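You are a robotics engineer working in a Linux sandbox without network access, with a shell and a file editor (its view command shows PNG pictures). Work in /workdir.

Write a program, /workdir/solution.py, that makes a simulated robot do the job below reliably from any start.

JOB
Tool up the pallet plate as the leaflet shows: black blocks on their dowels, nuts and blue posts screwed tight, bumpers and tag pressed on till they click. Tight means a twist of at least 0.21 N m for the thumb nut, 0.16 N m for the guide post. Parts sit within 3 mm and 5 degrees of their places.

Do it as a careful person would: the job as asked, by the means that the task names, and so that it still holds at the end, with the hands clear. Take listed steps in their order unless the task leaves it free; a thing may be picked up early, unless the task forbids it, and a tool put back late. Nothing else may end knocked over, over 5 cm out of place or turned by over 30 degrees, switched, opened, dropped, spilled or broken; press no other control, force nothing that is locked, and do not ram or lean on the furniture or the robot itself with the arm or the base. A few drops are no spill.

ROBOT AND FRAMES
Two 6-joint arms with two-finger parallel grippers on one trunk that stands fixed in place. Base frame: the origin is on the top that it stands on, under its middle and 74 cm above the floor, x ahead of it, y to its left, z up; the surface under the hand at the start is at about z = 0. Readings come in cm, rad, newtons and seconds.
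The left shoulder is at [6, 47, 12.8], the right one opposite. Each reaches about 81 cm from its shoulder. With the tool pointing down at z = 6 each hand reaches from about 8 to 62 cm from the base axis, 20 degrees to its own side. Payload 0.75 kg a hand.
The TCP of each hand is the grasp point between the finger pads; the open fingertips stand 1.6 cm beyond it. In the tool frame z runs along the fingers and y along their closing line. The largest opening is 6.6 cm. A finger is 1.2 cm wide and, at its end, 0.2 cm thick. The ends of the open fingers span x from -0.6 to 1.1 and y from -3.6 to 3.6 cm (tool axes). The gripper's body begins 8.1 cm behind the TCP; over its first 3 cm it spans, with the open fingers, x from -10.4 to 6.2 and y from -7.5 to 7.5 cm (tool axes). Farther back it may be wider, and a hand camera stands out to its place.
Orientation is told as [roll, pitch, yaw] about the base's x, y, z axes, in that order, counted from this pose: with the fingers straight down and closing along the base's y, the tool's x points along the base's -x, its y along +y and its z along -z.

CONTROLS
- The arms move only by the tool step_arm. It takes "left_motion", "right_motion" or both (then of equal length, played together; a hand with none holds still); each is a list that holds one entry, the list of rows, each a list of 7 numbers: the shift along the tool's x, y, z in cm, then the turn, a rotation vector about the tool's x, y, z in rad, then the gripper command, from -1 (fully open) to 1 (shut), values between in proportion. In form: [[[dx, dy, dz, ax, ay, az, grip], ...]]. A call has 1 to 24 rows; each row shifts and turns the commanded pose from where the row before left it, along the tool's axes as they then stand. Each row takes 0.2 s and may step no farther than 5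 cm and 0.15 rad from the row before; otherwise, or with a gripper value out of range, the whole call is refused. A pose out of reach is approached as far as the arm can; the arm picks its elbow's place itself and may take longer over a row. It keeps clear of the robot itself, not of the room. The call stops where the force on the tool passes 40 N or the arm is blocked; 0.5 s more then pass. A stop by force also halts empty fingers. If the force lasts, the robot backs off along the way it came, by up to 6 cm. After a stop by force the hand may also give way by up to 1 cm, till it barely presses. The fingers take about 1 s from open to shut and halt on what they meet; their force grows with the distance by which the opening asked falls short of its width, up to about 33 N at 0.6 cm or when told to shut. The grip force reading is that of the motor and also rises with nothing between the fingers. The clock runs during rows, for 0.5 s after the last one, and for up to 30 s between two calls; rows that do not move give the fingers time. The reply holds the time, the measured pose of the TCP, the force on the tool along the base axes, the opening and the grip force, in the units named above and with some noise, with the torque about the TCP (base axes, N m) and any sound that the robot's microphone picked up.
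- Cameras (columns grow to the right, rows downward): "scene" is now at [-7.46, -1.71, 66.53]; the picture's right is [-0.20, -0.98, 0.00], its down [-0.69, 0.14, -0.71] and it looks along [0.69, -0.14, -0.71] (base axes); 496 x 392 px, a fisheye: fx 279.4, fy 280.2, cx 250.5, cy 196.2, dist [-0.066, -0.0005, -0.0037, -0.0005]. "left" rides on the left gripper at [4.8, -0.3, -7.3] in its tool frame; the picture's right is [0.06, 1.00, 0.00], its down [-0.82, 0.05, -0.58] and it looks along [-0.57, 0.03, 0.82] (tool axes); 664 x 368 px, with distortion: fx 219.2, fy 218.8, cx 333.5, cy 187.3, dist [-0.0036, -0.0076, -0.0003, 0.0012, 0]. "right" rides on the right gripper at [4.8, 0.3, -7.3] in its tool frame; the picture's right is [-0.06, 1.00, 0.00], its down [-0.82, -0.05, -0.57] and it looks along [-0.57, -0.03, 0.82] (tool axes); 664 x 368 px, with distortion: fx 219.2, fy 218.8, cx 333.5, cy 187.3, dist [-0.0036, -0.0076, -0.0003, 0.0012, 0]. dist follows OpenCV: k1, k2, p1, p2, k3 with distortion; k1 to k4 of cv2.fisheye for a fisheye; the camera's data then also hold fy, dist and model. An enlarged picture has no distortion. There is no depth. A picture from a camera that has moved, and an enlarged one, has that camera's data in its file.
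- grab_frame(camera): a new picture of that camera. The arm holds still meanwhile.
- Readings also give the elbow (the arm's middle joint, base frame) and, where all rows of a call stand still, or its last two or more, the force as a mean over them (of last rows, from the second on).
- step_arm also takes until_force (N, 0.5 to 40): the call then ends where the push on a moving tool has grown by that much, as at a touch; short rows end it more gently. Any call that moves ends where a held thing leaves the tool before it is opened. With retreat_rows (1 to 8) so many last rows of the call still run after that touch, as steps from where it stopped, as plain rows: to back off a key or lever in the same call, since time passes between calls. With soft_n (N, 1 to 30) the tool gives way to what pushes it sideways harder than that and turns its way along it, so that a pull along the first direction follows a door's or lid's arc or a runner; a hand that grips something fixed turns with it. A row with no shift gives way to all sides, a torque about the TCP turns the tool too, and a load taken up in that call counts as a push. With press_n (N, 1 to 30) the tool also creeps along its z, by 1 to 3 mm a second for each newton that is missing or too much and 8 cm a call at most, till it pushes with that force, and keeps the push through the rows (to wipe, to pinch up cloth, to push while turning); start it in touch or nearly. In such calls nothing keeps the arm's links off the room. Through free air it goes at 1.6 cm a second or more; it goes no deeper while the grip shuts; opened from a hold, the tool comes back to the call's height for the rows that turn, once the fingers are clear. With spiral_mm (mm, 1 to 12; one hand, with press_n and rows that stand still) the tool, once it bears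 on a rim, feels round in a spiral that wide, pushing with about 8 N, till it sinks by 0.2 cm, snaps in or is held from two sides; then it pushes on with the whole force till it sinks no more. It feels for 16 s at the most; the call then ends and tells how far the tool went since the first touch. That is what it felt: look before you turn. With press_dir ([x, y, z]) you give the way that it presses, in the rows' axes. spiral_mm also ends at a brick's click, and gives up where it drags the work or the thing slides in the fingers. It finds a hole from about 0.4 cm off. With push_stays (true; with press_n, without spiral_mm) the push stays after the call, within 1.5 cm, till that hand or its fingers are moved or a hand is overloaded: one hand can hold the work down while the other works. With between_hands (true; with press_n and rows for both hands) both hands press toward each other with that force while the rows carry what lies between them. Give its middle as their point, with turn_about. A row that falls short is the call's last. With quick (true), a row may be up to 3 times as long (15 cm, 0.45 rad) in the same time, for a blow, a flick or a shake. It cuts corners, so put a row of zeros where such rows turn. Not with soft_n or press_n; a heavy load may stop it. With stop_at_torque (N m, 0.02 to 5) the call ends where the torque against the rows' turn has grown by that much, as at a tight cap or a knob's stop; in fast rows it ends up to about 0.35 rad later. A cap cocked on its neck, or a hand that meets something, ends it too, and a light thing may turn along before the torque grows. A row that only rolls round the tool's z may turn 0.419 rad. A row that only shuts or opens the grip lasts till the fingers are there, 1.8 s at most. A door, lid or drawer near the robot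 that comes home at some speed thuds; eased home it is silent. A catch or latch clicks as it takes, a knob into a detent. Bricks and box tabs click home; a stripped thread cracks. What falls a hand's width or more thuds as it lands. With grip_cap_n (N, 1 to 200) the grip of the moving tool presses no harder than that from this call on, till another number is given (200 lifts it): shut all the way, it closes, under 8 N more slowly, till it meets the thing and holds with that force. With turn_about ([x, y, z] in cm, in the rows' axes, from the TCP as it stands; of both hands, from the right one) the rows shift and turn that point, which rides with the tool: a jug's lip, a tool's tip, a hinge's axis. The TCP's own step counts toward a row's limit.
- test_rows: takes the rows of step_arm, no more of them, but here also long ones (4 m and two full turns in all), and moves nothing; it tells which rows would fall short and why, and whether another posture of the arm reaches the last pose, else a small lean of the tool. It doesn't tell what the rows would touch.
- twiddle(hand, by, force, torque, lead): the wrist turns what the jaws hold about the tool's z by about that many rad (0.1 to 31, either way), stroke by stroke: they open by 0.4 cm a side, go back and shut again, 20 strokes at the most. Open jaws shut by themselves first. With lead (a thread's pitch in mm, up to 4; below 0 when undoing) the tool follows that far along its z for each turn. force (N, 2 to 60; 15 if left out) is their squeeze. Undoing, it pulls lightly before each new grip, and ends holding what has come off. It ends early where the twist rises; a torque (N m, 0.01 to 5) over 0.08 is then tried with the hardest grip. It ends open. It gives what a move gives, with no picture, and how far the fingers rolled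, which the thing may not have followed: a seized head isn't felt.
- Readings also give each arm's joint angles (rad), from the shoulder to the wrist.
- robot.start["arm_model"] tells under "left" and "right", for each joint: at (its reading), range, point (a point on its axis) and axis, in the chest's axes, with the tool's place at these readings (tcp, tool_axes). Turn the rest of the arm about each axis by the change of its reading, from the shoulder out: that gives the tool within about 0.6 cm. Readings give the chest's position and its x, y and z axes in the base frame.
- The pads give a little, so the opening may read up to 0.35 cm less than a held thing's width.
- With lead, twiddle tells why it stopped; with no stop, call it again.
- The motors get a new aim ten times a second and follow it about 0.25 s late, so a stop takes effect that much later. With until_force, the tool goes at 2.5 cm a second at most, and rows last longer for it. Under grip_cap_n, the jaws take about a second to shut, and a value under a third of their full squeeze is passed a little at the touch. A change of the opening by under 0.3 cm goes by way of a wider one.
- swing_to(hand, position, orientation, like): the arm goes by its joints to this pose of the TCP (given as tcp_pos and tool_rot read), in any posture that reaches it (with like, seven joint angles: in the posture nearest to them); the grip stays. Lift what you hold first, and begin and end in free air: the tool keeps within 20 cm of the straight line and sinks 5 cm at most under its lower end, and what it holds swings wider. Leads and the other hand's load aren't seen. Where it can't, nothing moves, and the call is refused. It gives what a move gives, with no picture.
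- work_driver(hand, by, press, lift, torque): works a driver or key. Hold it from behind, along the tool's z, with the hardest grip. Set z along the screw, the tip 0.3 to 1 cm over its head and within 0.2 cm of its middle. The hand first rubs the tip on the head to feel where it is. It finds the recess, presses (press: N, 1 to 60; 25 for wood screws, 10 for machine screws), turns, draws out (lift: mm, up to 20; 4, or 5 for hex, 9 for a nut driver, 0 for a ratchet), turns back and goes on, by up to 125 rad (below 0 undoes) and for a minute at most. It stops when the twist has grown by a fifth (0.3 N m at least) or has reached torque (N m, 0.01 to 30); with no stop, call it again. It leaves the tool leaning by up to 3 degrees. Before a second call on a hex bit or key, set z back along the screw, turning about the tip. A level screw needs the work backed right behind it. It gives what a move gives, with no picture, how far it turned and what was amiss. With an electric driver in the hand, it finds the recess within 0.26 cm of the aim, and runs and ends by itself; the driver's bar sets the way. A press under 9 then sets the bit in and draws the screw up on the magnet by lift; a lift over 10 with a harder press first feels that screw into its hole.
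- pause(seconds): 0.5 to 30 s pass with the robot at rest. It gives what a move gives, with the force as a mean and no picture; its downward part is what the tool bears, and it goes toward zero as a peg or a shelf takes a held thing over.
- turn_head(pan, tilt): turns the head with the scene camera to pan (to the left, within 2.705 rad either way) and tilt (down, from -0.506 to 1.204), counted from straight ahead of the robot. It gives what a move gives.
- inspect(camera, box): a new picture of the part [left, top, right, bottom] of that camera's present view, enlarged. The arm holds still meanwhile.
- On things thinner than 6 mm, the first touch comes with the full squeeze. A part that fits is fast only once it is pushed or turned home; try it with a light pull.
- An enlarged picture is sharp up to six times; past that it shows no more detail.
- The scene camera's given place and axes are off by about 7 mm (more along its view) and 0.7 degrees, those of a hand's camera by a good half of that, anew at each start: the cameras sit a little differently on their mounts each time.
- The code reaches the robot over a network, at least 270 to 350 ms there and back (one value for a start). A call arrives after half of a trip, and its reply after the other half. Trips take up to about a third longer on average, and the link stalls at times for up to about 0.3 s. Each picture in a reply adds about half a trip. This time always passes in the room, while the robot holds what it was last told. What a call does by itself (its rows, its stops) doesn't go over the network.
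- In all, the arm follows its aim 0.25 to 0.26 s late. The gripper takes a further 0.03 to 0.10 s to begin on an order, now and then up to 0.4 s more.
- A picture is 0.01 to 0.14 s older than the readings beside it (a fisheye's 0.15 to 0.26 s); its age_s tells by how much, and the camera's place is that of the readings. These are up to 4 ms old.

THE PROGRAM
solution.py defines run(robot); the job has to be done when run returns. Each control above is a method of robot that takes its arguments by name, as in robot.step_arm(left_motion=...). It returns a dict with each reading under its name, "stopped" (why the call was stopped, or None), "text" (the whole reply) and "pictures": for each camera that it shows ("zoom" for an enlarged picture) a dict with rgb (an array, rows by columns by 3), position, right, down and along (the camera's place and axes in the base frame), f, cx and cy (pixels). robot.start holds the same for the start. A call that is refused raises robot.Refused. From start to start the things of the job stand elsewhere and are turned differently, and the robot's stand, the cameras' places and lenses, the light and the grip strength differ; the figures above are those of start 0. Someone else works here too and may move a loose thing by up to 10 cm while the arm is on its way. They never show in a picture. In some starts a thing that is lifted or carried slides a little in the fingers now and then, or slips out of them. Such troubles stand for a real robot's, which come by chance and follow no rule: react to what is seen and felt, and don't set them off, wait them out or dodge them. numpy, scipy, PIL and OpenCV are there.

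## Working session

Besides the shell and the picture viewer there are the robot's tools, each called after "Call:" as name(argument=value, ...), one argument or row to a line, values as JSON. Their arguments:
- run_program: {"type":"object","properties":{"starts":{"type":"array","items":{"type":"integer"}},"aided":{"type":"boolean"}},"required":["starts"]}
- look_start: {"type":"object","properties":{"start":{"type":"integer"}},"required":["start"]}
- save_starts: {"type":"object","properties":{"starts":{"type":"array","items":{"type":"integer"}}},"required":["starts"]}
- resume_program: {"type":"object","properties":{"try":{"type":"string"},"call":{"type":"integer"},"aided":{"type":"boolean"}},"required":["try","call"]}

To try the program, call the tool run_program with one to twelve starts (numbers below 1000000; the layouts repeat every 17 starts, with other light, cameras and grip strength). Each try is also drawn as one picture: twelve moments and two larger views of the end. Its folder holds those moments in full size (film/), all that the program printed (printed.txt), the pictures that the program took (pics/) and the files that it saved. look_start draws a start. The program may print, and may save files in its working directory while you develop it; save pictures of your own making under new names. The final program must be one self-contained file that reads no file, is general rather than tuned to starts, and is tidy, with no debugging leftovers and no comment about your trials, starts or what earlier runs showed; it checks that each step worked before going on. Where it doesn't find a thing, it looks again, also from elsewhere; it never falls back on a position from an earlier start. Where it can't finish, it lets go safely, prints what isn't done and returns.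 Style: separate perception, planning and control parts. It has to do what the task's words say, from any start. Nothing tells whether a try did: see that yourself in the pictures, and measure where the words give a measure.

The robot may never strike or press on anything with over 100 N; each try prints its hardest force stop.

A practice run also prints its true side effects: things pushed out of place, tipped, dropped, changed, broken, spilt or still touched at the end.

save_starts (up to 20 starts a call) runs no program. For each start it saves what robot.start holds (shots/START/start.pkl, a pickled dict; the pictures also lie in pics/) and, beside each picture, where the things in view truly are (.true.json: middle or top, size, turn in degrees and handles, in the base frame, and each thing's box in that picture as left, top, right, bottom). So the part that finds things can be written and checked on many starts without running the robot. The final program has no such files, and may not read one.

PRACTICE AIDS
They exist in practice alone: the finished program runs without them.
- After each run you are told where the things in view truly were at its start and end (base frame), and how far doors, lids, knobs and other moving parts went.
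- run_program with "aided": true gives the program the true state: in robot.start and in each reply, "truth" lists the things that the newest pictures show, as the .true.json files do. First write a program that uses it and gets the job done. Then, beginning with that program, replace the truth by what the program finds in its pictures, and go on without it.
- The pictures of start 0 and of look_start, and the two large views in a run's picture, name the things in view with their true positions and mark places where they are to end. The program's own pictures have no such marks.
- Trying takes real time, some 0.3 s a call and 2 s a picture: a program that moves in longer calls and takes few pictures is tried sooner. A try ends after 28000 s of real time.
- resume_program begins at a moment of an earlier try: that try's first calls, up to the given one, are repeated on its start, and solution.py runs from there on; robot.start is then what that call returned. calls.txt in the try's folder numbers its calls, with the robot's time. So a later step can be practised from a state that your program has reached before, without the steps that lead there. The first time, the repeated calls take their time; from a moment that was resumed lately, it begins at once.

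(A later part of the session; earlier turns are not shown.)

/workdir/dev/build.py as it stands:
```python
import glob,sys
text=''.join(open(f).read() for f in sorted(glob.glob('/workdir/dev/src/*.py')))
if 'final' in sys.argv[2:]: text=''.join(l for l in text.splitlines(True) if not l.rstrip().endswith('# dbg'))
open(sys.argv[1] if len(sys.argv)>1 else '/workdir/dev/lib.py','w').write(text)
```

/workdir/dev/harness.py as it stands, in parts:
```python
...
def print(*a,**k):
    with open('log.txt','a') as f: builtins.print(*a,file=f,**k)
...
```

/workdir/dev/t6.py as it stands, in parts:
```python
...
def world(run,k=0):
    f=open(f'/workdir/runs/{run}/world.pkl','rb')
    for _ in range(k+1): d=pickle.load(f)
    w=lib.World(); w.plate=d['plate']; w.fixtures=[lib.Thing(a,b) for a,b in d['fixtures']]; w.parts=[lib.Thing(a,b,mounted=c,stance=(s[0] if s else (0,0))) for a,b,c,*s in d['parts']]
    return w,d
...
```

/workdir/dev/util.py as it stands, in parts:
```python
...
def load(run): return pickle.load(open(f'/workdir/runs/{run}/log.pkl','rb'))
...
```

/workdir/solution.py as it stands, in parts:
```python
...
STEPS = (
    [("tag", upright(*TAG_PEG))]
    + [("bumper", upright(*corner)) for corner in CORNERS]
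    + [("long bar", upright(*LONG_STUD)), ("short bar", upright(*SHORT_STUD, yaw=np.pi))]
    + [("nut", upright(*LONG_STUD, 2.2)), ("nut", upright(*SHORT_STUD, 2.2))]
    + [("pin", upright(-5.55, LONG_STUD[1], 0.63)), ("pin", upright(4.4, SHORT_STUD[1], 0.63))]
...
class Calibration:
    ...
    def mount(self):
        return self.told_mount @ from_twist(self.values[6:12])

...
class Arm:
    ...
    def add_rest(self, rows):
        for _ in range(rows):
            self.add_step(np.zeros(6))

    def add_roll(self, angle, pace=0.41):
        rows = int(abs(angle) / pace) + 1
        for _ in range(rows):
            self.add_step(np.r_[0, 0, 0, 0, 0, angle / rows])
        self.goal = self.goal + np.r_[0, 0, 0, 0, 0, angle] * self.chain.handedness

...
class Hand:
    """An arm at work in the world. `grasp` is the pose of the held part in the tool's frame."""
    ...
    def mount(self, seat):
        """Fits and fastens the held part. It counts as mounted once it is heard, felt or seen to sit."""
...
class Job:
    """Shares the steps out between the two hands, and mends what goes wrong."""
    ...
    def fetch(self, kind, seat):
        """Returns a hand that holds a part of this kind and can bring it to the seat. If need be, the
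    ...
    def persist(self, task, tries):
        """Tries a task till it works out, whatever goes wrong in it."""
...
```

```bash
cd /workdir && sed -n 745,826p runs/039_start127/calls.txt | tr '\n' ';' ; echo; echo; tail -130 runs/039_start144/calls.txt | tr '\n' ';'; echo; grep -n "def regrip" -A22 solution.py; grep -n "def follow_thread" -A14 solution.py; grep -n "def add_roll" -A12 solution.py; grep -n "def twist" -A6 solution.py; grep -n "RESISTING\b *=\|ROLL_END *=" solution.py; grep -n '"post"' solution.py
```

```text
745 1264.2 s inspect;746 1265.7 s step_arm;747 1266.0 s inspect;748 1266.6 s inspect;749 1269.2 s step_arm;750 1270.4 s swing_to;751 1272.1 s step_arm;752 1273.2 s step_arm;753 1274.3 s step_arm;754 1275.4 s step_arm;755 1276.4 s step_arm;756 1277.5 s step_arm;757 1278.6 s step_arm;758 1279.7 s step_arm;759 1280.0 s inspect;760 1282.0 s step_arm;761 1284.3 s step_arm;762 1284.6 s inspect;763 1288.5 s step_arm;764 1288.9 s inspect;765 1289.5 s inspect;766 1290.4 s test_rows;767 1291.8 s step_arm;768 1292.2 s inspect;769 1295.3 s step_arm;770 1296.4 s swing_to;771 1298.1 s step_arm;772 1299.2 s step_arm;773 1300.2 s step_arm;774 1301.2 s step_arm;775 1302.8 s step_arm;776 1304.6 s step_arm;777 1305.0 s inspect;778 1310.2 s step_arm;779 1310.7 s inspect;780 1312.0 s step_arm;781 1312.3 s inspect;782 1312.9 s inspect;783 1315.0 s step_arm;784 1316.1 s swing_to;785 1317.8 s step_arm;786 1318.9 s step_arm;787 1320.0 s step_arm;788 1321.0 s step_arm;789 1322.1 s step_arm;790 1323.2 s step_arm;791 1324.3 s step_arm;792 1324.6 s inspect;793 1329.5 s step_arm;794 1334.6 s step_arm;795 1340.7 s step_arm;796 1345.8 s step_arm;797 1349.8 s step_arm;798 1354.9 s step_arm;799 1358.6 s step_arm;800 1363.7 s step_arm;801 1368.6 s step_arm;802 1373.7 s step_arm;803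 1375.6 s step_arm;804 1378.0 s step_arm;805 1379.9 s step_arm;806 1380.4 s inspect;807 1382.2 s step_arm;808 1385.0 s step_arm;809 1391.0 s step_arm;810 1393.0 s step_arm;811 1393.3 s inspect;812 1393.9 s inspect;813 1394.7 s test_rows;814 1396.2 s step_arm;815 1396.6 s inspect;816 1399.1 s step_arm;817 1400.2 s swing_to;818 1401.9 s step_arm;819 1403.0 s step_arm;820 1404.1 s step_arm;821 1405.3 s step_arm;822 1406.7 s step_arm;823 1408.6 s step_arm;824 1409.0 s inspect;825 1414.7 s step_arm;826 1415.0 s inspect;

770 1271.3 s step_arm;771 1272.3 s swing_to;772 1274.0 s step_arm;773 1275.0 s step_arm;774 1276.0 s step_arm;775 1277.0 s step_arm;776 1278.4 s step_arm;777 1280.2 s step_arm;778 1280.5 s inspect;779 1284.8 s step_arm;780 1285.0 s inspect;781 1286.3 s step_arm;782 1286.6 s inspect;783 1287.1 s inspect;784 1289.6 s step_arm;785 1290.6 s swing_to;786 1292.2 s step_arm;787 1293.2 s step_arm;788 1294.2 s step_arm;789 1295.2 s step_arm;790 1296.2 s step_arm;791 1297.3 s step_arm;792 1298.3 s step_arm;793 1298.6 s inspect;794 1301.0 s step_arm;795 1303.0 s step_arm;796 1303.3 s inspect;797 1307.3 s step_arm;798 1307.6 s inspect;799 1308.2 s inspect;800 1309.0 s test_rows;801 1310.4 s step_arm;802 1310.7 s inspect;803 1313.8 s step_arm;804 1314.8 s swing_to;805 1316.4 s step_arm;806 1317.4 s step_arm;807 1318.5 s step_arm;808 1319.5 s step_arm;809 1321.3 s step_arm;810 1323.1 s step_arm;811 1323.4 s inspect;812 1328.7 s step_arm;813 1328.9 s inspect;814 1330.1 s step_arm;815 1330.4 s inspect;816 1330.8 s inspect;817 1332.9 s step_arm;818 1333.9 s swing_to;819 1335.5 s step_arm;820 1336.5 s step_arm;821 1337.5 s step_arm;822 1338.5 s step_arm;823 1339.5 s step_arm;824 1340.5 s step_arm;825 1341.5 s step_arm;826 1342.5 s step_arm;827 1342.8 s inspect;828 1348.8 s step_arm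;829 1353.8 s step_arm;830 1360.2 s step_arm;831 1365.3 s step_arm;832 1370.6 s step_arm;833 1375.6 s step_arm;834 1380.8 s step_arm;835 1385.7 s step_arm;836 1391.3 s step_arm;837 1396.2 s step_arm;838 1398.1 s step_arm;839 1400.1 s step_arm;840 1401.9 s step_arm;841 1402.2 s inspect;842 1403.9 s step_arm;843 1406.6 s step_arm;844 1412.5 s step_arm;845 1414.3 s step_arm;846 1414.5 s inspect;847 1415.0 s inspect;848 1415.8 s test_rows;849 1417.2 s step_arm;850 1417.5 s inspect;851 1419.9 s step_arm;852 1420.9 s swing_to;853 1422.5 s step_arm;854 1423.5 s step_arm;855 1424.5 s step_arm;856 1425.5 s step_arm;857 1426.9 s step_arm;858 1428.7 s step_arm;859 1428.9 s inspect;860 1434.5 s step_arm;861 1434.8 s inspect;862 1435.9 s step_arm;863 1436.2 s inspect;864 1436.6 s inspect;865 1438.8 s step_arm;866 1439.8 s swing_to;867 1441.4 s step_arm;868 1442.4 s step_arm;869 1443.4 s step_arm;870 1444.4 s step_arm;871 1445.4 s step_arm;872 1446.4 s step_arm;873 1447.4 s step_arm;874 1447.7 s inspect;875 1456.3 s step_arm;876 1458.7 s step_arm;877 1463.7 s step_arm;878 1469.7 s step_arm;879 1474.7 s step_arm;880 1479.9 s step_arm;881 1484.9 s step_arm;882 1490.1 s step_arm;883 1495.1 s step_arm;884 1501.4 s step_arm;885 1505.6 s step_arm;886 1507.4 s step_arm;887 1509.5 s step_arm;888 1511.3 s step_arm;889 1511.6 s inspect;890 1513.4 s step_arm;891 1515.4 s step_arm;892 1521.1 s step_arm;893 1524.1 s step_arm;894 1525.8 s turn_head;895 1526.1 s inspect;896 1528.3 s turn_head;897 1528.6 s inspect;898 1530.6 s turn_head;899 1530.9 s inspect;
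2423:    def regrip(self):
2424-        """Takes a new, upright grip on a part that is on its thread, with the wrist turned all the way back."""
2425-        arm, part = self.arm, self.part
2426-        hold = min(part.handling.holds, key=lambda hold: abs(hold - self.grasp[2, 3]))
2427-        arm.add_opening(self.width + 0.8)
2428-        arm.trim[:5] -= 0.5 * (arm.joints - arm.goal)[:5]
2429-        arm.add_path([part.pose @ grip_of(part.handling, hold, yaw_of(arm.wanted @ TOOL_DOWN))], lead_on=False)
2430-        arm.add_roll(-self.ROLL_END - arm.roll)
2431-        arm.add_opening(0)
2432-        arm.run()
2433-        self.grasp = inverse(arm.tool) @ part.pose
2434-        if arm.opening < self.width - 0.5:
2435-            raise Setback("it has left the fingers")
2436-
2437-    def screw(self, seat):
2438-        """Runs a part down its thread stroke by stroke, and tightens it. Returns the twist that it has taken."""
2439-        arm, axis, roll = self.arm, pose_of(self.held[:3, 3]), self.arm.roll
2440-        angles = np.arange(0.13, self.ROLL_END - roll, 0.13)
2441-        arm.add_path([axis @ upright(0, 0, 0, -angle) @ inverse(axis) @ arm.wanted for angle in angles], lead_on=False)
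2442-        arm.run(stop_at_torque=0.2)
2443-        self.follow_thread(seat, arm.roll - roll)
2444-        idle = [np.clip(abs(arm.twist), 0.1, 0.2)]
2445-        for _ in range(14):
2417:    def follow_thread(self, seat, turn):
2418-        """Takes the held part to have gone down its thread by this turn, whether or not the hand has followed."""
2419-        part = self.part
2420-        part.pose = upright(*seat[:2, 3], max(part.place[2] - THREAD_PITCH * turn / (2 * np.pi), seat[2, 3]))
2421-        self.grasp = inverse(self.arm.tool) @ part.pose
2422-
2423-    def regrip(self):
2424-        """Takes a new, upright grip on a part that is on its thread, with the wrist turned all the way back."""
2425-        arm, part = self.arm, self.part
2426-        hold = min(part.handling.holds, key=lambda hold: abs(hold - self.grasp[2, 3]))
2427-        arm.add_opening(self.width + 0.8)
2428-        arm.trim[:5] -= 0.5 * (arm.joints - arm.goal)[:5]
2429-        arm.add_path([part.pose @ grip_of(part.handling, hold, yaw_of(arm.wanted @ TOOL_DOWN))], lead_on=False)
2430-        arm.add_roll(-self.ROLL_END - arm.roll)
2431-        arm.add_opening(0)
1939:    def add_roll(self, angle, pace=0.41):
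1940-        rows = int(abs(angle) / pace) + 1
1941-        for _ in range(rows):
1942-            self.add_step(np.r_[0, 0, 0, 0, 0, angle / rows])
1943-        self.goal = self.goal + np.r_[0, 0, 0, 0, 0, angle] * self.chain.handedness
1944-
1945-    def add_opening(self, opening):
1946-        self.grip = grip_for(opening)
1947-        self.add_rest(1)
1948-
1949-    def run(self, **options):
1950-        """Plays the gathered rows, in as many calls as it takes, till one is stopped."""
1951-        rows, self.rows = self.rows, []
71:def twist_of(pose):
72-    """Origin and rotation vector of a pose, as six numbers."""
73-    axis = np.array([pose[2, 1] - pose[1, 2], pose[0, 2] - pose[2, 0], pose[1, 0] - pose[0, 1]]) / 2
74-    sine = np.sqrt(axis @ axis) + 1e-15
75-    angle = np.arctan2(sine, (np.trace(pose) - 2) / 2)
76-    turn = axis * angle / sine if angle < 3 else Rotation.from_matrix(pose[:3, :3]).as_rotvec()
77-    return np.concatenate([pose[:3, 3], turn])
--
1843:    def twist(self):
1844-        """The torque with which the wrist turns clockwise, seen from above, with its own friction."""
1845-        return self.reply[self.hand + "_ft_torque"][2]
1846-
1847-    @property
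1848-    def roll(self):
1849-        """The wrist's turn about the tool's z from the middle of its range."""
2091:    ROLL_END = 2.85
2092:    RESISTING = 0.11
411:    "post": capped(1.5, 13.7, 0.2, 0.2),
497:    "post": Handling((8.6, 12.0), 0.05, 0, 1.35, 0.55, "screw", 0.16),
504:         "low block": [LYING, ON_WIDE_FACE], "tall block": [LYING, ON_WIDE_FACE], "post": [LYING, UPSIDE_DOWN]}
518:    + [("post", upright(*place)) for place in POST_STUDS])
1142:    masks = [(("post",), warmth < -0.45, False), (("bumper",), (warmth > 0.42) & ~yellowish, False),
```

```bash
cd /workdir && cat > dev/t_twist.py <<'EOF'
import numpy as np

def posts(reply):
    out = []
    for t in reply.get("truth", []) or []:
        if "post" in str(t.get("name", "")):
            out.append({k: t[k] for k in t if k in ("middle", "turn", "turned", "turn_deg", "yaw", "yaw_deg")} or t)
    return out

def run(robot):
    s = robot.start
    hand = min(("left", "right"), key=lambda h: s[h + "_tcp_pos"][2])
    print(hand, s[hand + "_tcp_pos"], s[hand + "_width"], s[hand + "_joint angles"], s[hand + "_ft_torque"])
    def show(tag, r):
        g = robot.grab_frame(camera=hand)
        print(tag, "roll %.3f" % r[hand + "_joint angles"][-1], "tz %.3f" % r[hand + "_ft_torque"][2], "w", r[hand + "_width"], r["stopped"], posts(g))
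    show("start", s)
    key = hand + "_motion"
    for i in range(14):
        r = robot.step_arm(**{key: [[[0, 0, 0, 0, 0, 0.04, 1]] * 2 + [[0] * 6 + [1]] * 2]})
        show("on %d" % i, r)
    for i in range(16):
        r = robot.step_arm(**{key: [[[0, 0, 0, 0, 0, -0.04, 1]] * 2 + [[0] * 6 + [1]] * 2]})
        show("back %d" % i, r)
EOF
cp dev/t_twist.py solution.py
```

```text
(no output)
```

Call:
resume_program(
  try="039_start127",
  call=805,
  aided=true,
)

```text
start 127: the program ran to its end; ended at 1447 s after 61 calls; force stops 0; side effects: nest post is still touched; picture: runs/040_start127/film.png
truly, at the start (base frame, cm): long nest bar middle [4.8, 15.0, 1.1], turned -72.0 degrees; locating pin middle [47.1, 10.8, 2.2], turned -6.0 degrees; low stop block middle [37.2, -44.5, 1.8], turned 48.0 degrees; short nest bar middle [43.6, 33.0, 1.1], turned 10.0 degrees; locating pin middle [21.6, 25.8, 2.2], turned -12.0 degrees; low stop block middle [39.9, -33.7, 1.8], turned 44.0 degrees; tall rest block middle [39.1, -23.2, 4.8], turned 95.0 degrees; thumb nut middle [3.5, -9.8, 0.8], turned 29.0 degrees; thumb nut middle [10.9, 35.6, 0.8], turned 23.0 degrees; guide post middle [32.5, -30.4, 7.7], turned -90.0 degrees; guide post middle [32.5, -37.6, 7.7], turned -90.0 degrees; corner bumper middle [20.6, -27.5, 1.0], turned 83.0 degrees; corner bumper middle [39.1, -14.7, 1.0], turned -48.0 degrees; corner bumper middle [30.6, -51.1, 1.0], turned 43.0 degrees; corner bumper middle [5.8, -30.3, 1.0], turned 115.0 degrees; data tag middle [9.9, 25.1, 0.6], turned -132.0 degrees
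truly, at the end (base frame, cm): long nest bar middle [24.5, 7.2, 2.3], turned -90.0 degrees; locating pin middle [28.9, -0.2, 4.0], turned -96.0 degrees; low stop block middle [32.1, -15.5, 3.0], turned 90.0 degrees; short nest bar middle [24.5, -0.2, 2.3], turned -90.0 degrees; locating pin middle [19.0, 7.2, 4.0], turned -39.0 degrees; low stop block middle [16.9, -15.5, 3.0], turned -90.0 degrees; tall rest block middle [24.5, -17.5, 6.0], turned 0.0 degrees; thumb nut middle [24.5, 7.2, 4.1], turned 175.0 degrees; thumb nut middle [24.5, -0.2, 4.1], turned -174.0 degrees; guide post middle [32.5, -30.4, 7.7], turned -90.0 degrees; guide post middle [27.8, -8.5, 8.1], turned -52.0 degrees; corner bumper middle [16.1, 12.4, 2.2], turned -137.0 degrees; corner bumper middle [16.1, -22.4, 2.2], turned 23.0 degrees; corner bumper middle [32.9, 12.4, 2.2], turned -7.0 degrees; corner bumper middle [32.9, -22.4, 2.2], turned 58.0 degrees; data tag middle [16.6, -4.7, 1.8], turned 123.0 degrees
right [27.72, -8.14, 9.93] 2.89 [1.066, 0.344, 0.0, 1.536, -0.012, 1.25, -2.749] [-0.06, 0.17, 0.43]
start roll -2.749 tz 0.430 w 2.89 None [{'yaw': -90.0}, {'yaw': -118.0}]
on 0 roll -2.669 tz 0.430 w 2.89 None [{'yaw': -90.0}, {'yaw': -119.0}]
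on 1 roll -2.585 tz 0.350 w 2.86 None [{'yaw': -90.0}, {'yaw': -119.0}]
on 2 roll -2.501 tz 0.450 w 2.86 None [{'yaw': -90.0}, {'yaw': -119.0}]
on 3 roll -2.433 tz 0.550 w 2.83 None [{'yaw': -90.0}, {'yaw': -119.0}]
on 4 roll -2.346 tz 0.450 w 2.84 None [{'yaw': -90.0}, {'yaw': -119.0}]
on 5 roll -2.262 tz 0.370 w 2.88 None [{'yaw': -90.0}, {'yaw': -119.0}]
on 6 roll -2.182 tz 0.360 w 2.86 None [{'yaw': -90.0}, {'yaw': -119.0}]
on 7 roll -2.103 tz 0.420 w 2.86 None [{'yaw': -90.0}, {'yaw': -119.0}]
on 8 roll -2.026 tz 0.530 w 2.88 None [{'yaw': -90.0}, {'yaw': -119.0}]
on 9 roll -1.950 tz 0.470 w 2.89 None [{'yaw': -90.0}, {'yaw': -119.0}]
on 10 roll -1.868 tz 0.410 w 2.86 None [{'yaw': -90.0}, {'yaw': -119.0}]
on 11 roll -1.778 tz 0.290 w 2.88 None [{'yaw': -90.0}, {'yaw': -119.0}]
on 12 roll -1.702 tz 0.390 w 2.89 None [{'yaw': -90.0}, {'yaw': -119.0}]
on 13 roll -1.623 tz 0.530 w 2.86 None [{'yaw': -90.0}, {'yaw': -119.0}]
back 0 roll -1.677 tz -0.350 w 2.85 None [{'yaw': -90.0}, {'yaw': -119.0}]
back 1 roll -1.758 tz -0.420 w 2.85 None [{'yaw': -90.0}, {'yaw': -117.0}]
back 2 roll -1.831 tz -0.470 w 2.85 None [{'yaw': -90.0}, {'yaw': -113.0}]
back 3 roll -1.920 tz -0.310 w 2.85 None [{'yaw': -90.0}, {'yaw': -108.0}]
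back 4 roll -1.990 tz -0.380 w 2.85 None [{'yaw': -90.0}, {'yaw': -104.0}]
back 5 roll -2.073 tz -0.270 w 2.85 None [{'yaw': -90.0}, {'yaw': -99.0}]
back 6 roll -2.159 tz -0.160 w 2.85 None [{'yaw': -90.0}, {'yaw': -94.0}]
back 7 roll -2.243 tz -0.140 w 2.85 None [{'yaw': -90.0}, {'yaw': -89.0}]
back 8 roll -2.316 tz -0.160 w 2.85 None [{'yaw': -90.0}, {'yaw': -85.0}]
back 9 roll -2.410 tz -0.100 w 2.85 None [{'yaw': -90.0}, {'yaw': -80.0}]
back 10 roll -2.491 tz -0.130 w 2.85 None [{'yaw': -90.0}, {'yaw': -75.0}]
back 11 roll -2.555 tz -0.170 w 2.85 None [{'yaw': -90.0}, {'yaw': -71.0}]
back 12 roll -2.649 tz -0.110 w 2.85 None [{'yaw': -90.0}, {'yaw': -66.0}]
back 13 roll -2.724 tz -0.130 w 2.85 None [{'yaw': -90.0}, {'yaw': -62.0}]
back 14 roll -2.798 tz -0.160 w 2.85 None [{'yaw': -90.0}, {'yaw': -57.0}]
back 15 roll -2.887 tz -0.080 w 2.85 None [{'yaw': -90.0}, {'yaw': -52.0}]
```

```bash
cd /workdir && cp dev/final_039.py solution.py
```

```text
(no output)
```

```bash
cd /workdir && sed -n 506,522p solution.py; sed -n 2310,2416p solution.py; sed -n 2532,2779p solution.py; cat dev/mk.sh; ls -t dev/*.py | head -20
```

```text
STEEL, BLOCKS, BARS = ("nut", "pin"), ("low block", "tall block"), ("long bar", "short bar")
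SLABS, WALLS = ("plate", "post holder"), ("trunk", "fence", "back wall")

# The leaflet's steps in their order: each part's seat in the plate's frame.
STEPS = (
    [("tag", upright(*TAG_PEG))]
    + [("bumper", upright(*corner)) for corner in CORNERS]
    + [("long bar", upright(*LONG_STUD)), ("short bar", upright(*SHORT_STUD, yaw=np.pi))]
    + [("nut", upright(*LONG_STUD, 2.2)), ("nut", upright(*SHORT_STUD, 2.2))]
    + [("pin", upright(-5.55, LONG_STUD[1], 0.63)), ("pin", upright(4.4, SHORT_STUD[1], 0.63))]
    + [("low block", upright(*place, yaw=np.pi / 2)) for place in LOW_BLOCKS]
    + [("tall block", upright(*TALL_BLOCK))]
    + [("post", upright(*place)) for place in POST_STUDS])


@cache
def form_of(kind, stance):
            self.world.fixtures.append(Thing("snag", pose))
            raise Setback("something is in the way where it was to be set down")
        arm.add_ease()
        self.release()
        part.pose = upright(*part.place[:2], pose[2, 3], yaw_of(part.pose))

    def let_go(self):
        """Lowers the held part onto whatever is below it, and opens the fingers."""
        try:
            self.arm.sink(raised(self.arm.tool, 0.8 - self.arm.tool[2, 3]), self.grasp[:3, 3], np.inf)
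        finally:
            self.arm.add_ease()
            self.arm.set_opening(min(self.width + 1.2, OPEN))
            self.withdraw()

    # Mounting

    def mount(self, seat):
        """Fits and fastens the held part. It counts as mounted once it is heard, felt or seen to sit."""
        arm, part, fastening = self.arm, self.part, self.part.handling.fastening
        mounting = self.planner().mounting(inverse(self.grasp), seat)
        if mounting is None:
            raise Setback("it cannot be brought to its seat as it is held")
        seen = upright(*part.place[:2], seat[2, 3]) if self.world.is_on_thread(part) else self.insert(mounting[1])
        if fastening == "screw":
            print(f"The {part.kind} is tightened to {self.screw(seen):.2f} N m.")
        if fastening == "click":
            arm.press(20)
        else:
            arm.add_ease()
        screwed_home = fastening == "screw" and abs(self.offset(seen)[2]) < 0.2
        self.release()
        if fastening == "click" and not arm.clicked:
            self.press_on(part, seen)
        clicked_home = fastening == "click" and arm.clicked
        if not (screwed_home or clicked_home):
            self.check_seated(part, seen)
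        part.pose, part.mounted = mounting[1], True
        print(f"The {part.kind} {'has clicked home' if clicked_home else 'is in its place'}.")

    def sight(self, seat, number):
        """Looks at the seat from beside it, with the part out of the way. Returns it as seen from there."""
        arm, part = self.arm, self.part
        targets, pose = self.world.targets(part.shape, seat)
        stands = self.planner().stands(seat, self.grasp, arm.opening, apply(pose, targets.hull))
        self.travel(stands[2 * number % len(stands)])
        self.check_hold()
        arm.settle()
        close, wide = arm.look(points=apply(pose, targets.hull), least=150), arm.look([90, 0, 574, 270])
        seat = find_seat(wide, close, self.world, seat, targets, pose, (part.shape, self.held))
        self.travel(self.holding_at(raised(seat, part.handling.entry + 2.2)))
        return seat

    def insert(self, seat):
        """Taps for the peg or the hole till the part slides down. Returns the seat as it was seen."""
        arm, handling = self.arm, self.part.handling
        search, turn = Search(), 0.0
        turns_to_try = itertools.cycle([0.018, -0.018, 0, 0.035, -0.035, 0])
        for tap in range(20):
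            if tap % 4 == 0:
                seen = self.sight(seat, tap // 4)
            aim = shifted(seen, (*search.best(), 0)) @ upright(0, 0, 0, turn)
            arm.clicked = False
            arm.poise(self.holding_at(raised(aim, handling.entry + 0.9)))
            track = arm.sink(self.holding_at(raised(aim, -0.3)), self.grasp[:3, 3], handling.entry + 0.3)
            self.check_hold()
            self.coax(seen)
            height = self.offset(seen)[2]
            touch = search.best() + track[np.argmax(track[:, 2] < track[-1, 2] + 0.1), :2]
            if height < handling.engaged or (arm.clicked and handling.fastening == "click"):
                return seen
            on_top = height > handling.entry - 0.25
            if on_top:
                search.missed(touch)
            if handling.period and (tap % 3 == 2 or not on_top):
                turn = next(turns_to_try)
            arm.add_ease()
            arm.go(raised(arm.wanted, handling.entry + 1.2 - height), pace=0.8)
        raise Setback("it does not go onto its seat")

    def coax(self, seat):
        """Pushes on a part that may have begun to enter, and once more if it has given way.
        One with two holes jams at the least turn, so it is also turned to and fro."""
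        arm, handling = self.arm, self.part.handling
        highest = handling.entry + (0.4 if self.part.kind in BLOCKS else -0.2)
        for _ in range(2):
            height = self.offset(seat)[2]
            if arm.clicked or not handling.engaged < height < highest:
                break
            arm.press(15 if handling.fastening == "click" else 10, (0.03, -0.06, 0.03) if handling.period else ())
            self.check_hold()
            highest = height - 0.1

    def press_on(self, part, seat):
        """Presses a part that sits on its peg with the shut fingers till it clicks."""
        arm, tips = self.arm, np.array([0.38, 0, 1.6])
        top = tool_at(*apply(seat, (0, 0, part.shape.height)), yaw_of(arm.wanted @ TOOL_DOWN)) @ pose_of(-tips)
        arm.set_opening(0)
        for force in (22, 30):
            arm.poise(raised(top, 1.2))
            arm.sink(raised(top, -0.3), tips, 0.9)
            arm.press(force)
            arm.go(raised(top, 3.5))
            if arm.clicked:
                break
        arm.set_opening(OPEN)

        return self.use(min(self.hands, key=lambda hand: np.linalg.norm(hand.arm.chain.shoulder - place)))

    # Finding things

    def prepare(self):
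        """Finds the plate, the leaflet and the parts, and calibrates both arms."""
        world = self.world
        for hand in self.hands:
            hand.arm.swing(hand.arm.joints_for(hand.home))
        world.furnish(self.locate_plate(), [hand.arm.chain.shoulder for hand in self.hands])
        self.locate_leaflet()
        for place in self.TILES:
            self.scan(place, 56)
        for hand in self.hands:
            calibrate(hand.arm, world.plate)
            hand.arm.swing(hand.arm.joints_for(hand.home))
        calibrations = [hand.arm.calibration for hand in self.hands]
        refit(*calibrations)
        world.place_robot([apply(each.foot, each.chain.shoulder) for each in calibrations],
                          np.mean([each.foot[:3, 3] for each in calibrations], axis=0))
        self.seek()

    def locate_plate(self):
        for x, y in ((28, 0), (30, 8), (30, -8), (22, 0), (36, 0)):
            view, guess = self.head.look((x, y, 0), 68), upright(x, y, PLATE_TOP)
            fit = find_plate(view, guess, np.array([4, 4, 1.5, 0.01, 0.01, 0.15]), guess, 75)
            if fit and fit.score > 0.4:
                return upright(*view.on_level(view.project(fit.pose[:3, 3]), PLATE_TOP), yaw_of(fit.pose))
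        raise Setback("the plate is not to be seen")

    def locate_leaflet(self):
        plate = self.world.plate
        fits = (find_leaflet(self.head.look(apply(plate, (24, y, 8)), 76), plate) for y in (0, 10, -10))
        fit = next((fit for fit in fits if fit.score > 0.4), None)
        if fit is None:
            raise Setback("the leaflet is not to be seen")
        stand = fit.pose @ inverse(SHEET)
        self.world.fixtures += [Thing("leaflet", fit.pose),
                                Thing("leaflet stand", upright(*stand[:2, 3], 0, yaw_of(stand)))]

    def scan(self, place, span):
        view = self.head.look((*place[:2], 0), span)
        self.world.note(find_parts(view, self.world))

    def seek(self):
        """Looks for the parts that are missing, beginning where one was lost: with the head, with the
        hands where the head cannot see, with the head more closely, and with the hands everywhere."""
        world, eye = self.world, self.head.lens.eye
        last_seen = world.last_seen()[:1]
        origin = (last_seen or [world.fixture("post holder").place])[0]
        spots, tiles = (world.spots(step, origin) for step in (3, 16))
        spots = spots[~hidden(eye, spots + (0, 0, 2.5), placed(world.fixtures), -0.1)]
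        self.seek_by_head(last_seen, 40)
        self.seek_by_hand(spots[np.linalg.norm(spots - origin, axis=1) < 12 * len(last_seen)])
        self.seek_by_head(self.TILES * len(last_seen), 56)
        self.seek_by_hand(spots[hidden(eye, spots + (0, 0, 1), placed(world.parts), 0.5)], 4)
        self.seek_by_head(tiles, 32)
        self.seek_by_hand(spots)
        if world.missing():
            self.vain_searches += 1
            world.widen_search()

    def seek_by_head(self, places, span):
        for place in places:
            if self.world.missing():
                self.use(None)
                self.scan(place, span)

    def seek_by_hand(self, spots, most_looks=99):
        world = self.world
        for _ in range(most_looks):
            if not len(spots) or not world.missing():
                break
            spot, spots = spots[0], spots[1:]
            try:
                hand = self.hand_near(spot)
                view = hand.look_round(spot, hand.planner().bearing(spot), 18)
            except Setback:
                spots = spots[np.linalg.norm(spots - spot, axis=1) > 5]
                continue
            shown = view.sees(view.project(spots), 30) & ~hidden(view.eye, spots + (0, 0, 1), placed(world.parts), 1)
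            spots = spots[~shown | (np.linalg.norm(spots - spot, axis=1) > 14)]

    # Bringing a part to hand

    def choose(self, parts, method):
        """The best hand, part and grip by one of the planner's methods."""
        plans = [Plan(*options[0], hand, part, method) for hand in self.hands for part in parts
                 if (options := method(hand.planner(part), part.pose))]
        return max(plans, key=lambda plan: plan.worth, default=Plan(-np.inf))

    def pick_up(self, plan):
        """Looks at the part from close by, plans the grip anew and takes it."""
        hand, part = self.use(plan.hand), plan.part
        hand.locate(part, plan.grip)
        for worth, grip in plan.method(hand.planner(part), part.pose):
            if worth > min(plan.worth, Planner.AMPLE) - 0.8 and hand.can_take(part, grip):
                hand.take(part, grip)
                return hand
        raise Setback("it is harder to get at than it seemed")

    def examine_all(self):
        """Settles how each part stands that may have fallen, or strikes it off."""
        for part in [part for part in self.world.parts if part.doubtful]:
            with suppress(Setback):
                self.hand_near(part.place).examine(part)
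            if part.doubtful:
                self.world.lose(part)

    def find(self, kind):
        """The loose parts of a kind to go for: one that has fallen or stands on the plate, or else all."""
        world = self.world
        self.examine_all()
        for _ in range(6):
            if world.shortfall(kind) > 0 and self.vain_searches < 3:
                self.seek()
                self.examine_all()
        parts = world.loose(kind)
        if not parts:
            raise DeadEnd(f"the {kind} is not to be found")
        return [part for part in parts if part.has_fallen or world.level(part.place) >= PLATE_TOP][:1] or parts

    def fetch(self, kind, seat):
        """Returns a hand that holds a part of this kind and can bring it to the seat. If need be, the
        part is first stood up or moved to a better spot, or a neighbour is taken out of the way."""
        for moves in range(8):
            parts = self.find(kind)
            if np.ptp(parts[0].shape.hull[:, :2], axis=0).min() > OPEN:
                raise DeadEnd(f"the {kind} lies so that the fingers cannot span it")
            onward = self.choose(parts, partial(Planner.onward_grips, seat=seat))
            relay = self.choose(parts, Planner.any_grips) if onward.worth < 0.3 else onward
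            if max(relay.worth, onward.worth) < -1.6 and self.clear_way(parts[0]):
                continue
            if relay.part is None and onward.part is None:
                raise Setback("no hand can take it")
            if relay.worth > onward.worth + 1 + 0.3 * moves:
                self.set_aside(self.pick_up(relay), seat)
            elif onward.part.stance == UPRIGHT:
                return self.pick_up(onward)
            else:
                hand = self.pick_up(onward)
                hand.turn_up()
                self.set_aside(hand, seat)
        raise Setback("no hand can bring it to its seat")

    def clear_way(self, part):
        """Moves the loose neighbour that hinders most. Returns whether there was one to move."""
        def hindrance(other):
            return min(other.shape.height, 10) + other.shape.radius + 5 - part.apart(other)

        for other in sorted(self.world.parts, key=hindrance, reverse=True):
            if other is not part and not other.mounted and hindrance(other) > 0:
                plan = self.choose([other], Planner.any_grips)
                if plan.worth > -1:
                    self.set_aside(self.pick_up(plan), self.world.next_seat(other.kind))
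                    return True
        return False

    def set_aside(self, hand, seat):
        """Has a hand stand its part on a free spot, if it can on one from which it is easily mounted."""
        planner, takers = hand.planner(), [taker.planner(hand.part) for taker in self.hands]
        takers = [taker for taker in takers if taker.posture(taker.facing(seat)) is not None]
        options, tried = [], []
        for spot in planner.free_spots((16, 0)):
            if (any(unlikeness(spot, other) < 1 for other in tried)
                    or planner.posture(planner.facing(raised(spot, 6))) is None):
                continue
            tried.append(spot)
            if seating := planner.seating(inverse(hand.grasp), spot, min(hand.part.handling.period, np.pi)):
                worths = [worth for taker in takers for worth, _ in taker.onward_grips(seating[1], seat)]
                options.append((min(seating[0], max(worths, default=-9)), seating[1]))
                if options[-1][0] > Planner.AMPLE or len(options) > 20:
                    break
        if not options:
            hand.let_go()
            raise Setback("there is no free spot for it")
        hand.put_down(best_of(options)[1])

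    # Getting through the steps

    def recover(self):
        """Leaves both hands empty."""
        for hand in self.hands:
            if hand.part and self.world.is_on_thread(hand.part):
                hand.release()
            elif hand.part and hand.has_lost_hold():
                hand.withdraw()
            elif hand.part:
                hand.lift_off()
                self.set_aside(hand, self.world.next_seat(hand.part.kind))

    def persist(self, task, tries):
        """Tries a task till it works out, whatever goes wrong in it."""
        for _ in range(tries):
            try:
                self.recover()
                task()
                return True
            except Exception as trouble:
                print(f"A setback: {trouble}.")
                if isinstance(trouble, DeadEnd):
                    break
        return False

    def review(self):
        """Looks whether all parts still sit: with the head, and with a hand where the head cannot tell."""
        world = self.world
        self.use(None)
        self.unseen = [part for part in world.parts if part.mounted]
        for y in (11, -11, 0):
            self.unseen = not_seen_in_place(self.head.look(apply(world.plate, (0, y, 3)), 30), world, self.unseen)
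        for turn, part in itertools.product((0, 1, -1), self.unseen):
            if part in self.unseen:
                hand = self.hand_near(part.place)
                view = hand.look_round(part.place, hand.planner().bearing(part.place) + turn, 18)
                self.unseen = not_seen_in_place(view, world, self.unseen)

    def work(self):
        """Takes the leaflet's steps in their order, as far as they work out, and checks the result."""
        if not self.persist(self.prepare, 2):
            return
        for kind, place in STEPS:
            seat = self.world.plate @ place
            if not self.persist(lambda: self.fetch(kind, seat).mount(seat), self.TRIES):
                return
        self.persist(self.review, 2)

    def finish(self):
        """Stands down whatever is still held, and takes the hands clear."""
        for hand in self.hands:
            if hand.part and not self.persist(self.recover, 2):
                with suppress(Setback):
                    hand.let_go()
        if self.world.plate is not None:
            self.persist(lambda: self.use(None), 3)


def run(robot):
    job = Job(robot)
    job.work()
    job.finish()
    if undone := job.world.undone():
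        print(f"Not done: {', '.join(kind for kind, _ in undone)}.")
    elif job.unseen:
        print(f"Mounted, but not seen in place at the end: {', '.join(part.kind for part in job.unseen)}.")
    else:
        print("The plate is tooled up, and all parts are seen in their places.")
#!/bin/bash
# usage: mk.sh files... -> solution.py = lib + harness + files
cd /workdir; python3 dev/build.py; cat dev/lib.py dev/harness.py "$@" > solution.py; python3 -m py_compile solution.py
dev/t_twist.py
dev/final_039.py
dev/t39.py
dev/t38.py
dev/lib.py
dev/final_037.py
dev/t37.py
dev/e20.py
dev/e19.py
dev/t36.py
dev/t35.py
dev/tight2.py
dev/t33.py
dev/t34.py
dev/t32.py
dev/t31.py
dev/final_033.py
dev/t30.py
dev/tight.py
dev/final_031.py
```

```bash
cd /workdir && cat > dev/t40.py <<'EOF'


ROBOT = None

def true_post(hand, seat):
    g = ROBOT.grab_frame(camera=hand)
    best = None
    for t in g.get("truth", []) or []:
        if "guide post" in str(t.get("name", "")):
            p = next(v for k, v in t.items() if isinstance(v, (list, tuple)) and len(v) == 3 and k != "size")
            d = np.hypot(p[0] - seat[0, 3], p[1] - seat[1, 3])
            if d < 2.5:
                best = (t["yaw"], p[2])
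    return best

_screw = Hand.screw
def screw(self, seat):
    arm = self.arm
    out = ["set on %s" % (true_post(arm.hand, seat),)]
    twist = _screw(self, seat)
    out.append("end %s tz %.2f | on:" % (true_post(arm.hand, seat), arm.twist))
    for sign, n in ((1, 6), (-1, 9)):
        for i in range(n):
            arm.add_roll(sign * 0.08, 0.045)
            arm.add_rest(2)
            arm.run()
            out.append("%.2f" % arm.twist + ("@%s" % (true_post(arm.hand, seat) or [None])[0] if i % 3 == 2 else ""))
        out.append("| back:")
    print("PROBE", " ".join(out[:-1]))
    return twist
Hand.screw = screw

def run(robot):
    global ROBOT
    ROBOT = robot
    job = Job(robot)
    job.persist(job.prepare, 2)
    for kind, place in STEPS[-2:]:
        seat = job.world.plate @ place
        job.persist(lambda: job.fetch(kind, seat).mount(seat), 2)
EOF
cat dev/final_039.py dev/t40.py > solution.py && python3 -m py_compile solution.py && python3 - <<'EOF'
import json,glob
f=sorted(glob.glob('/workdir/shots/0/pics/*scene*.true.json'))[0]
d=json.load(open(f))
d=d if isinstance(d,list) else d.get('things',d)
print([t for t in d if 'post' in str(t)][:1])
EOF
```

```text
[{'name': 'guide post', 'centre': [37.5, -30.4, 7.7], 'size': [3.0, 3.0, 13.7], 'yaw': -90.0, 'tilt': 0, 'foot_top_z': [0.8, 14.5], 'box': [311, 196, 330, 235]}]
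```

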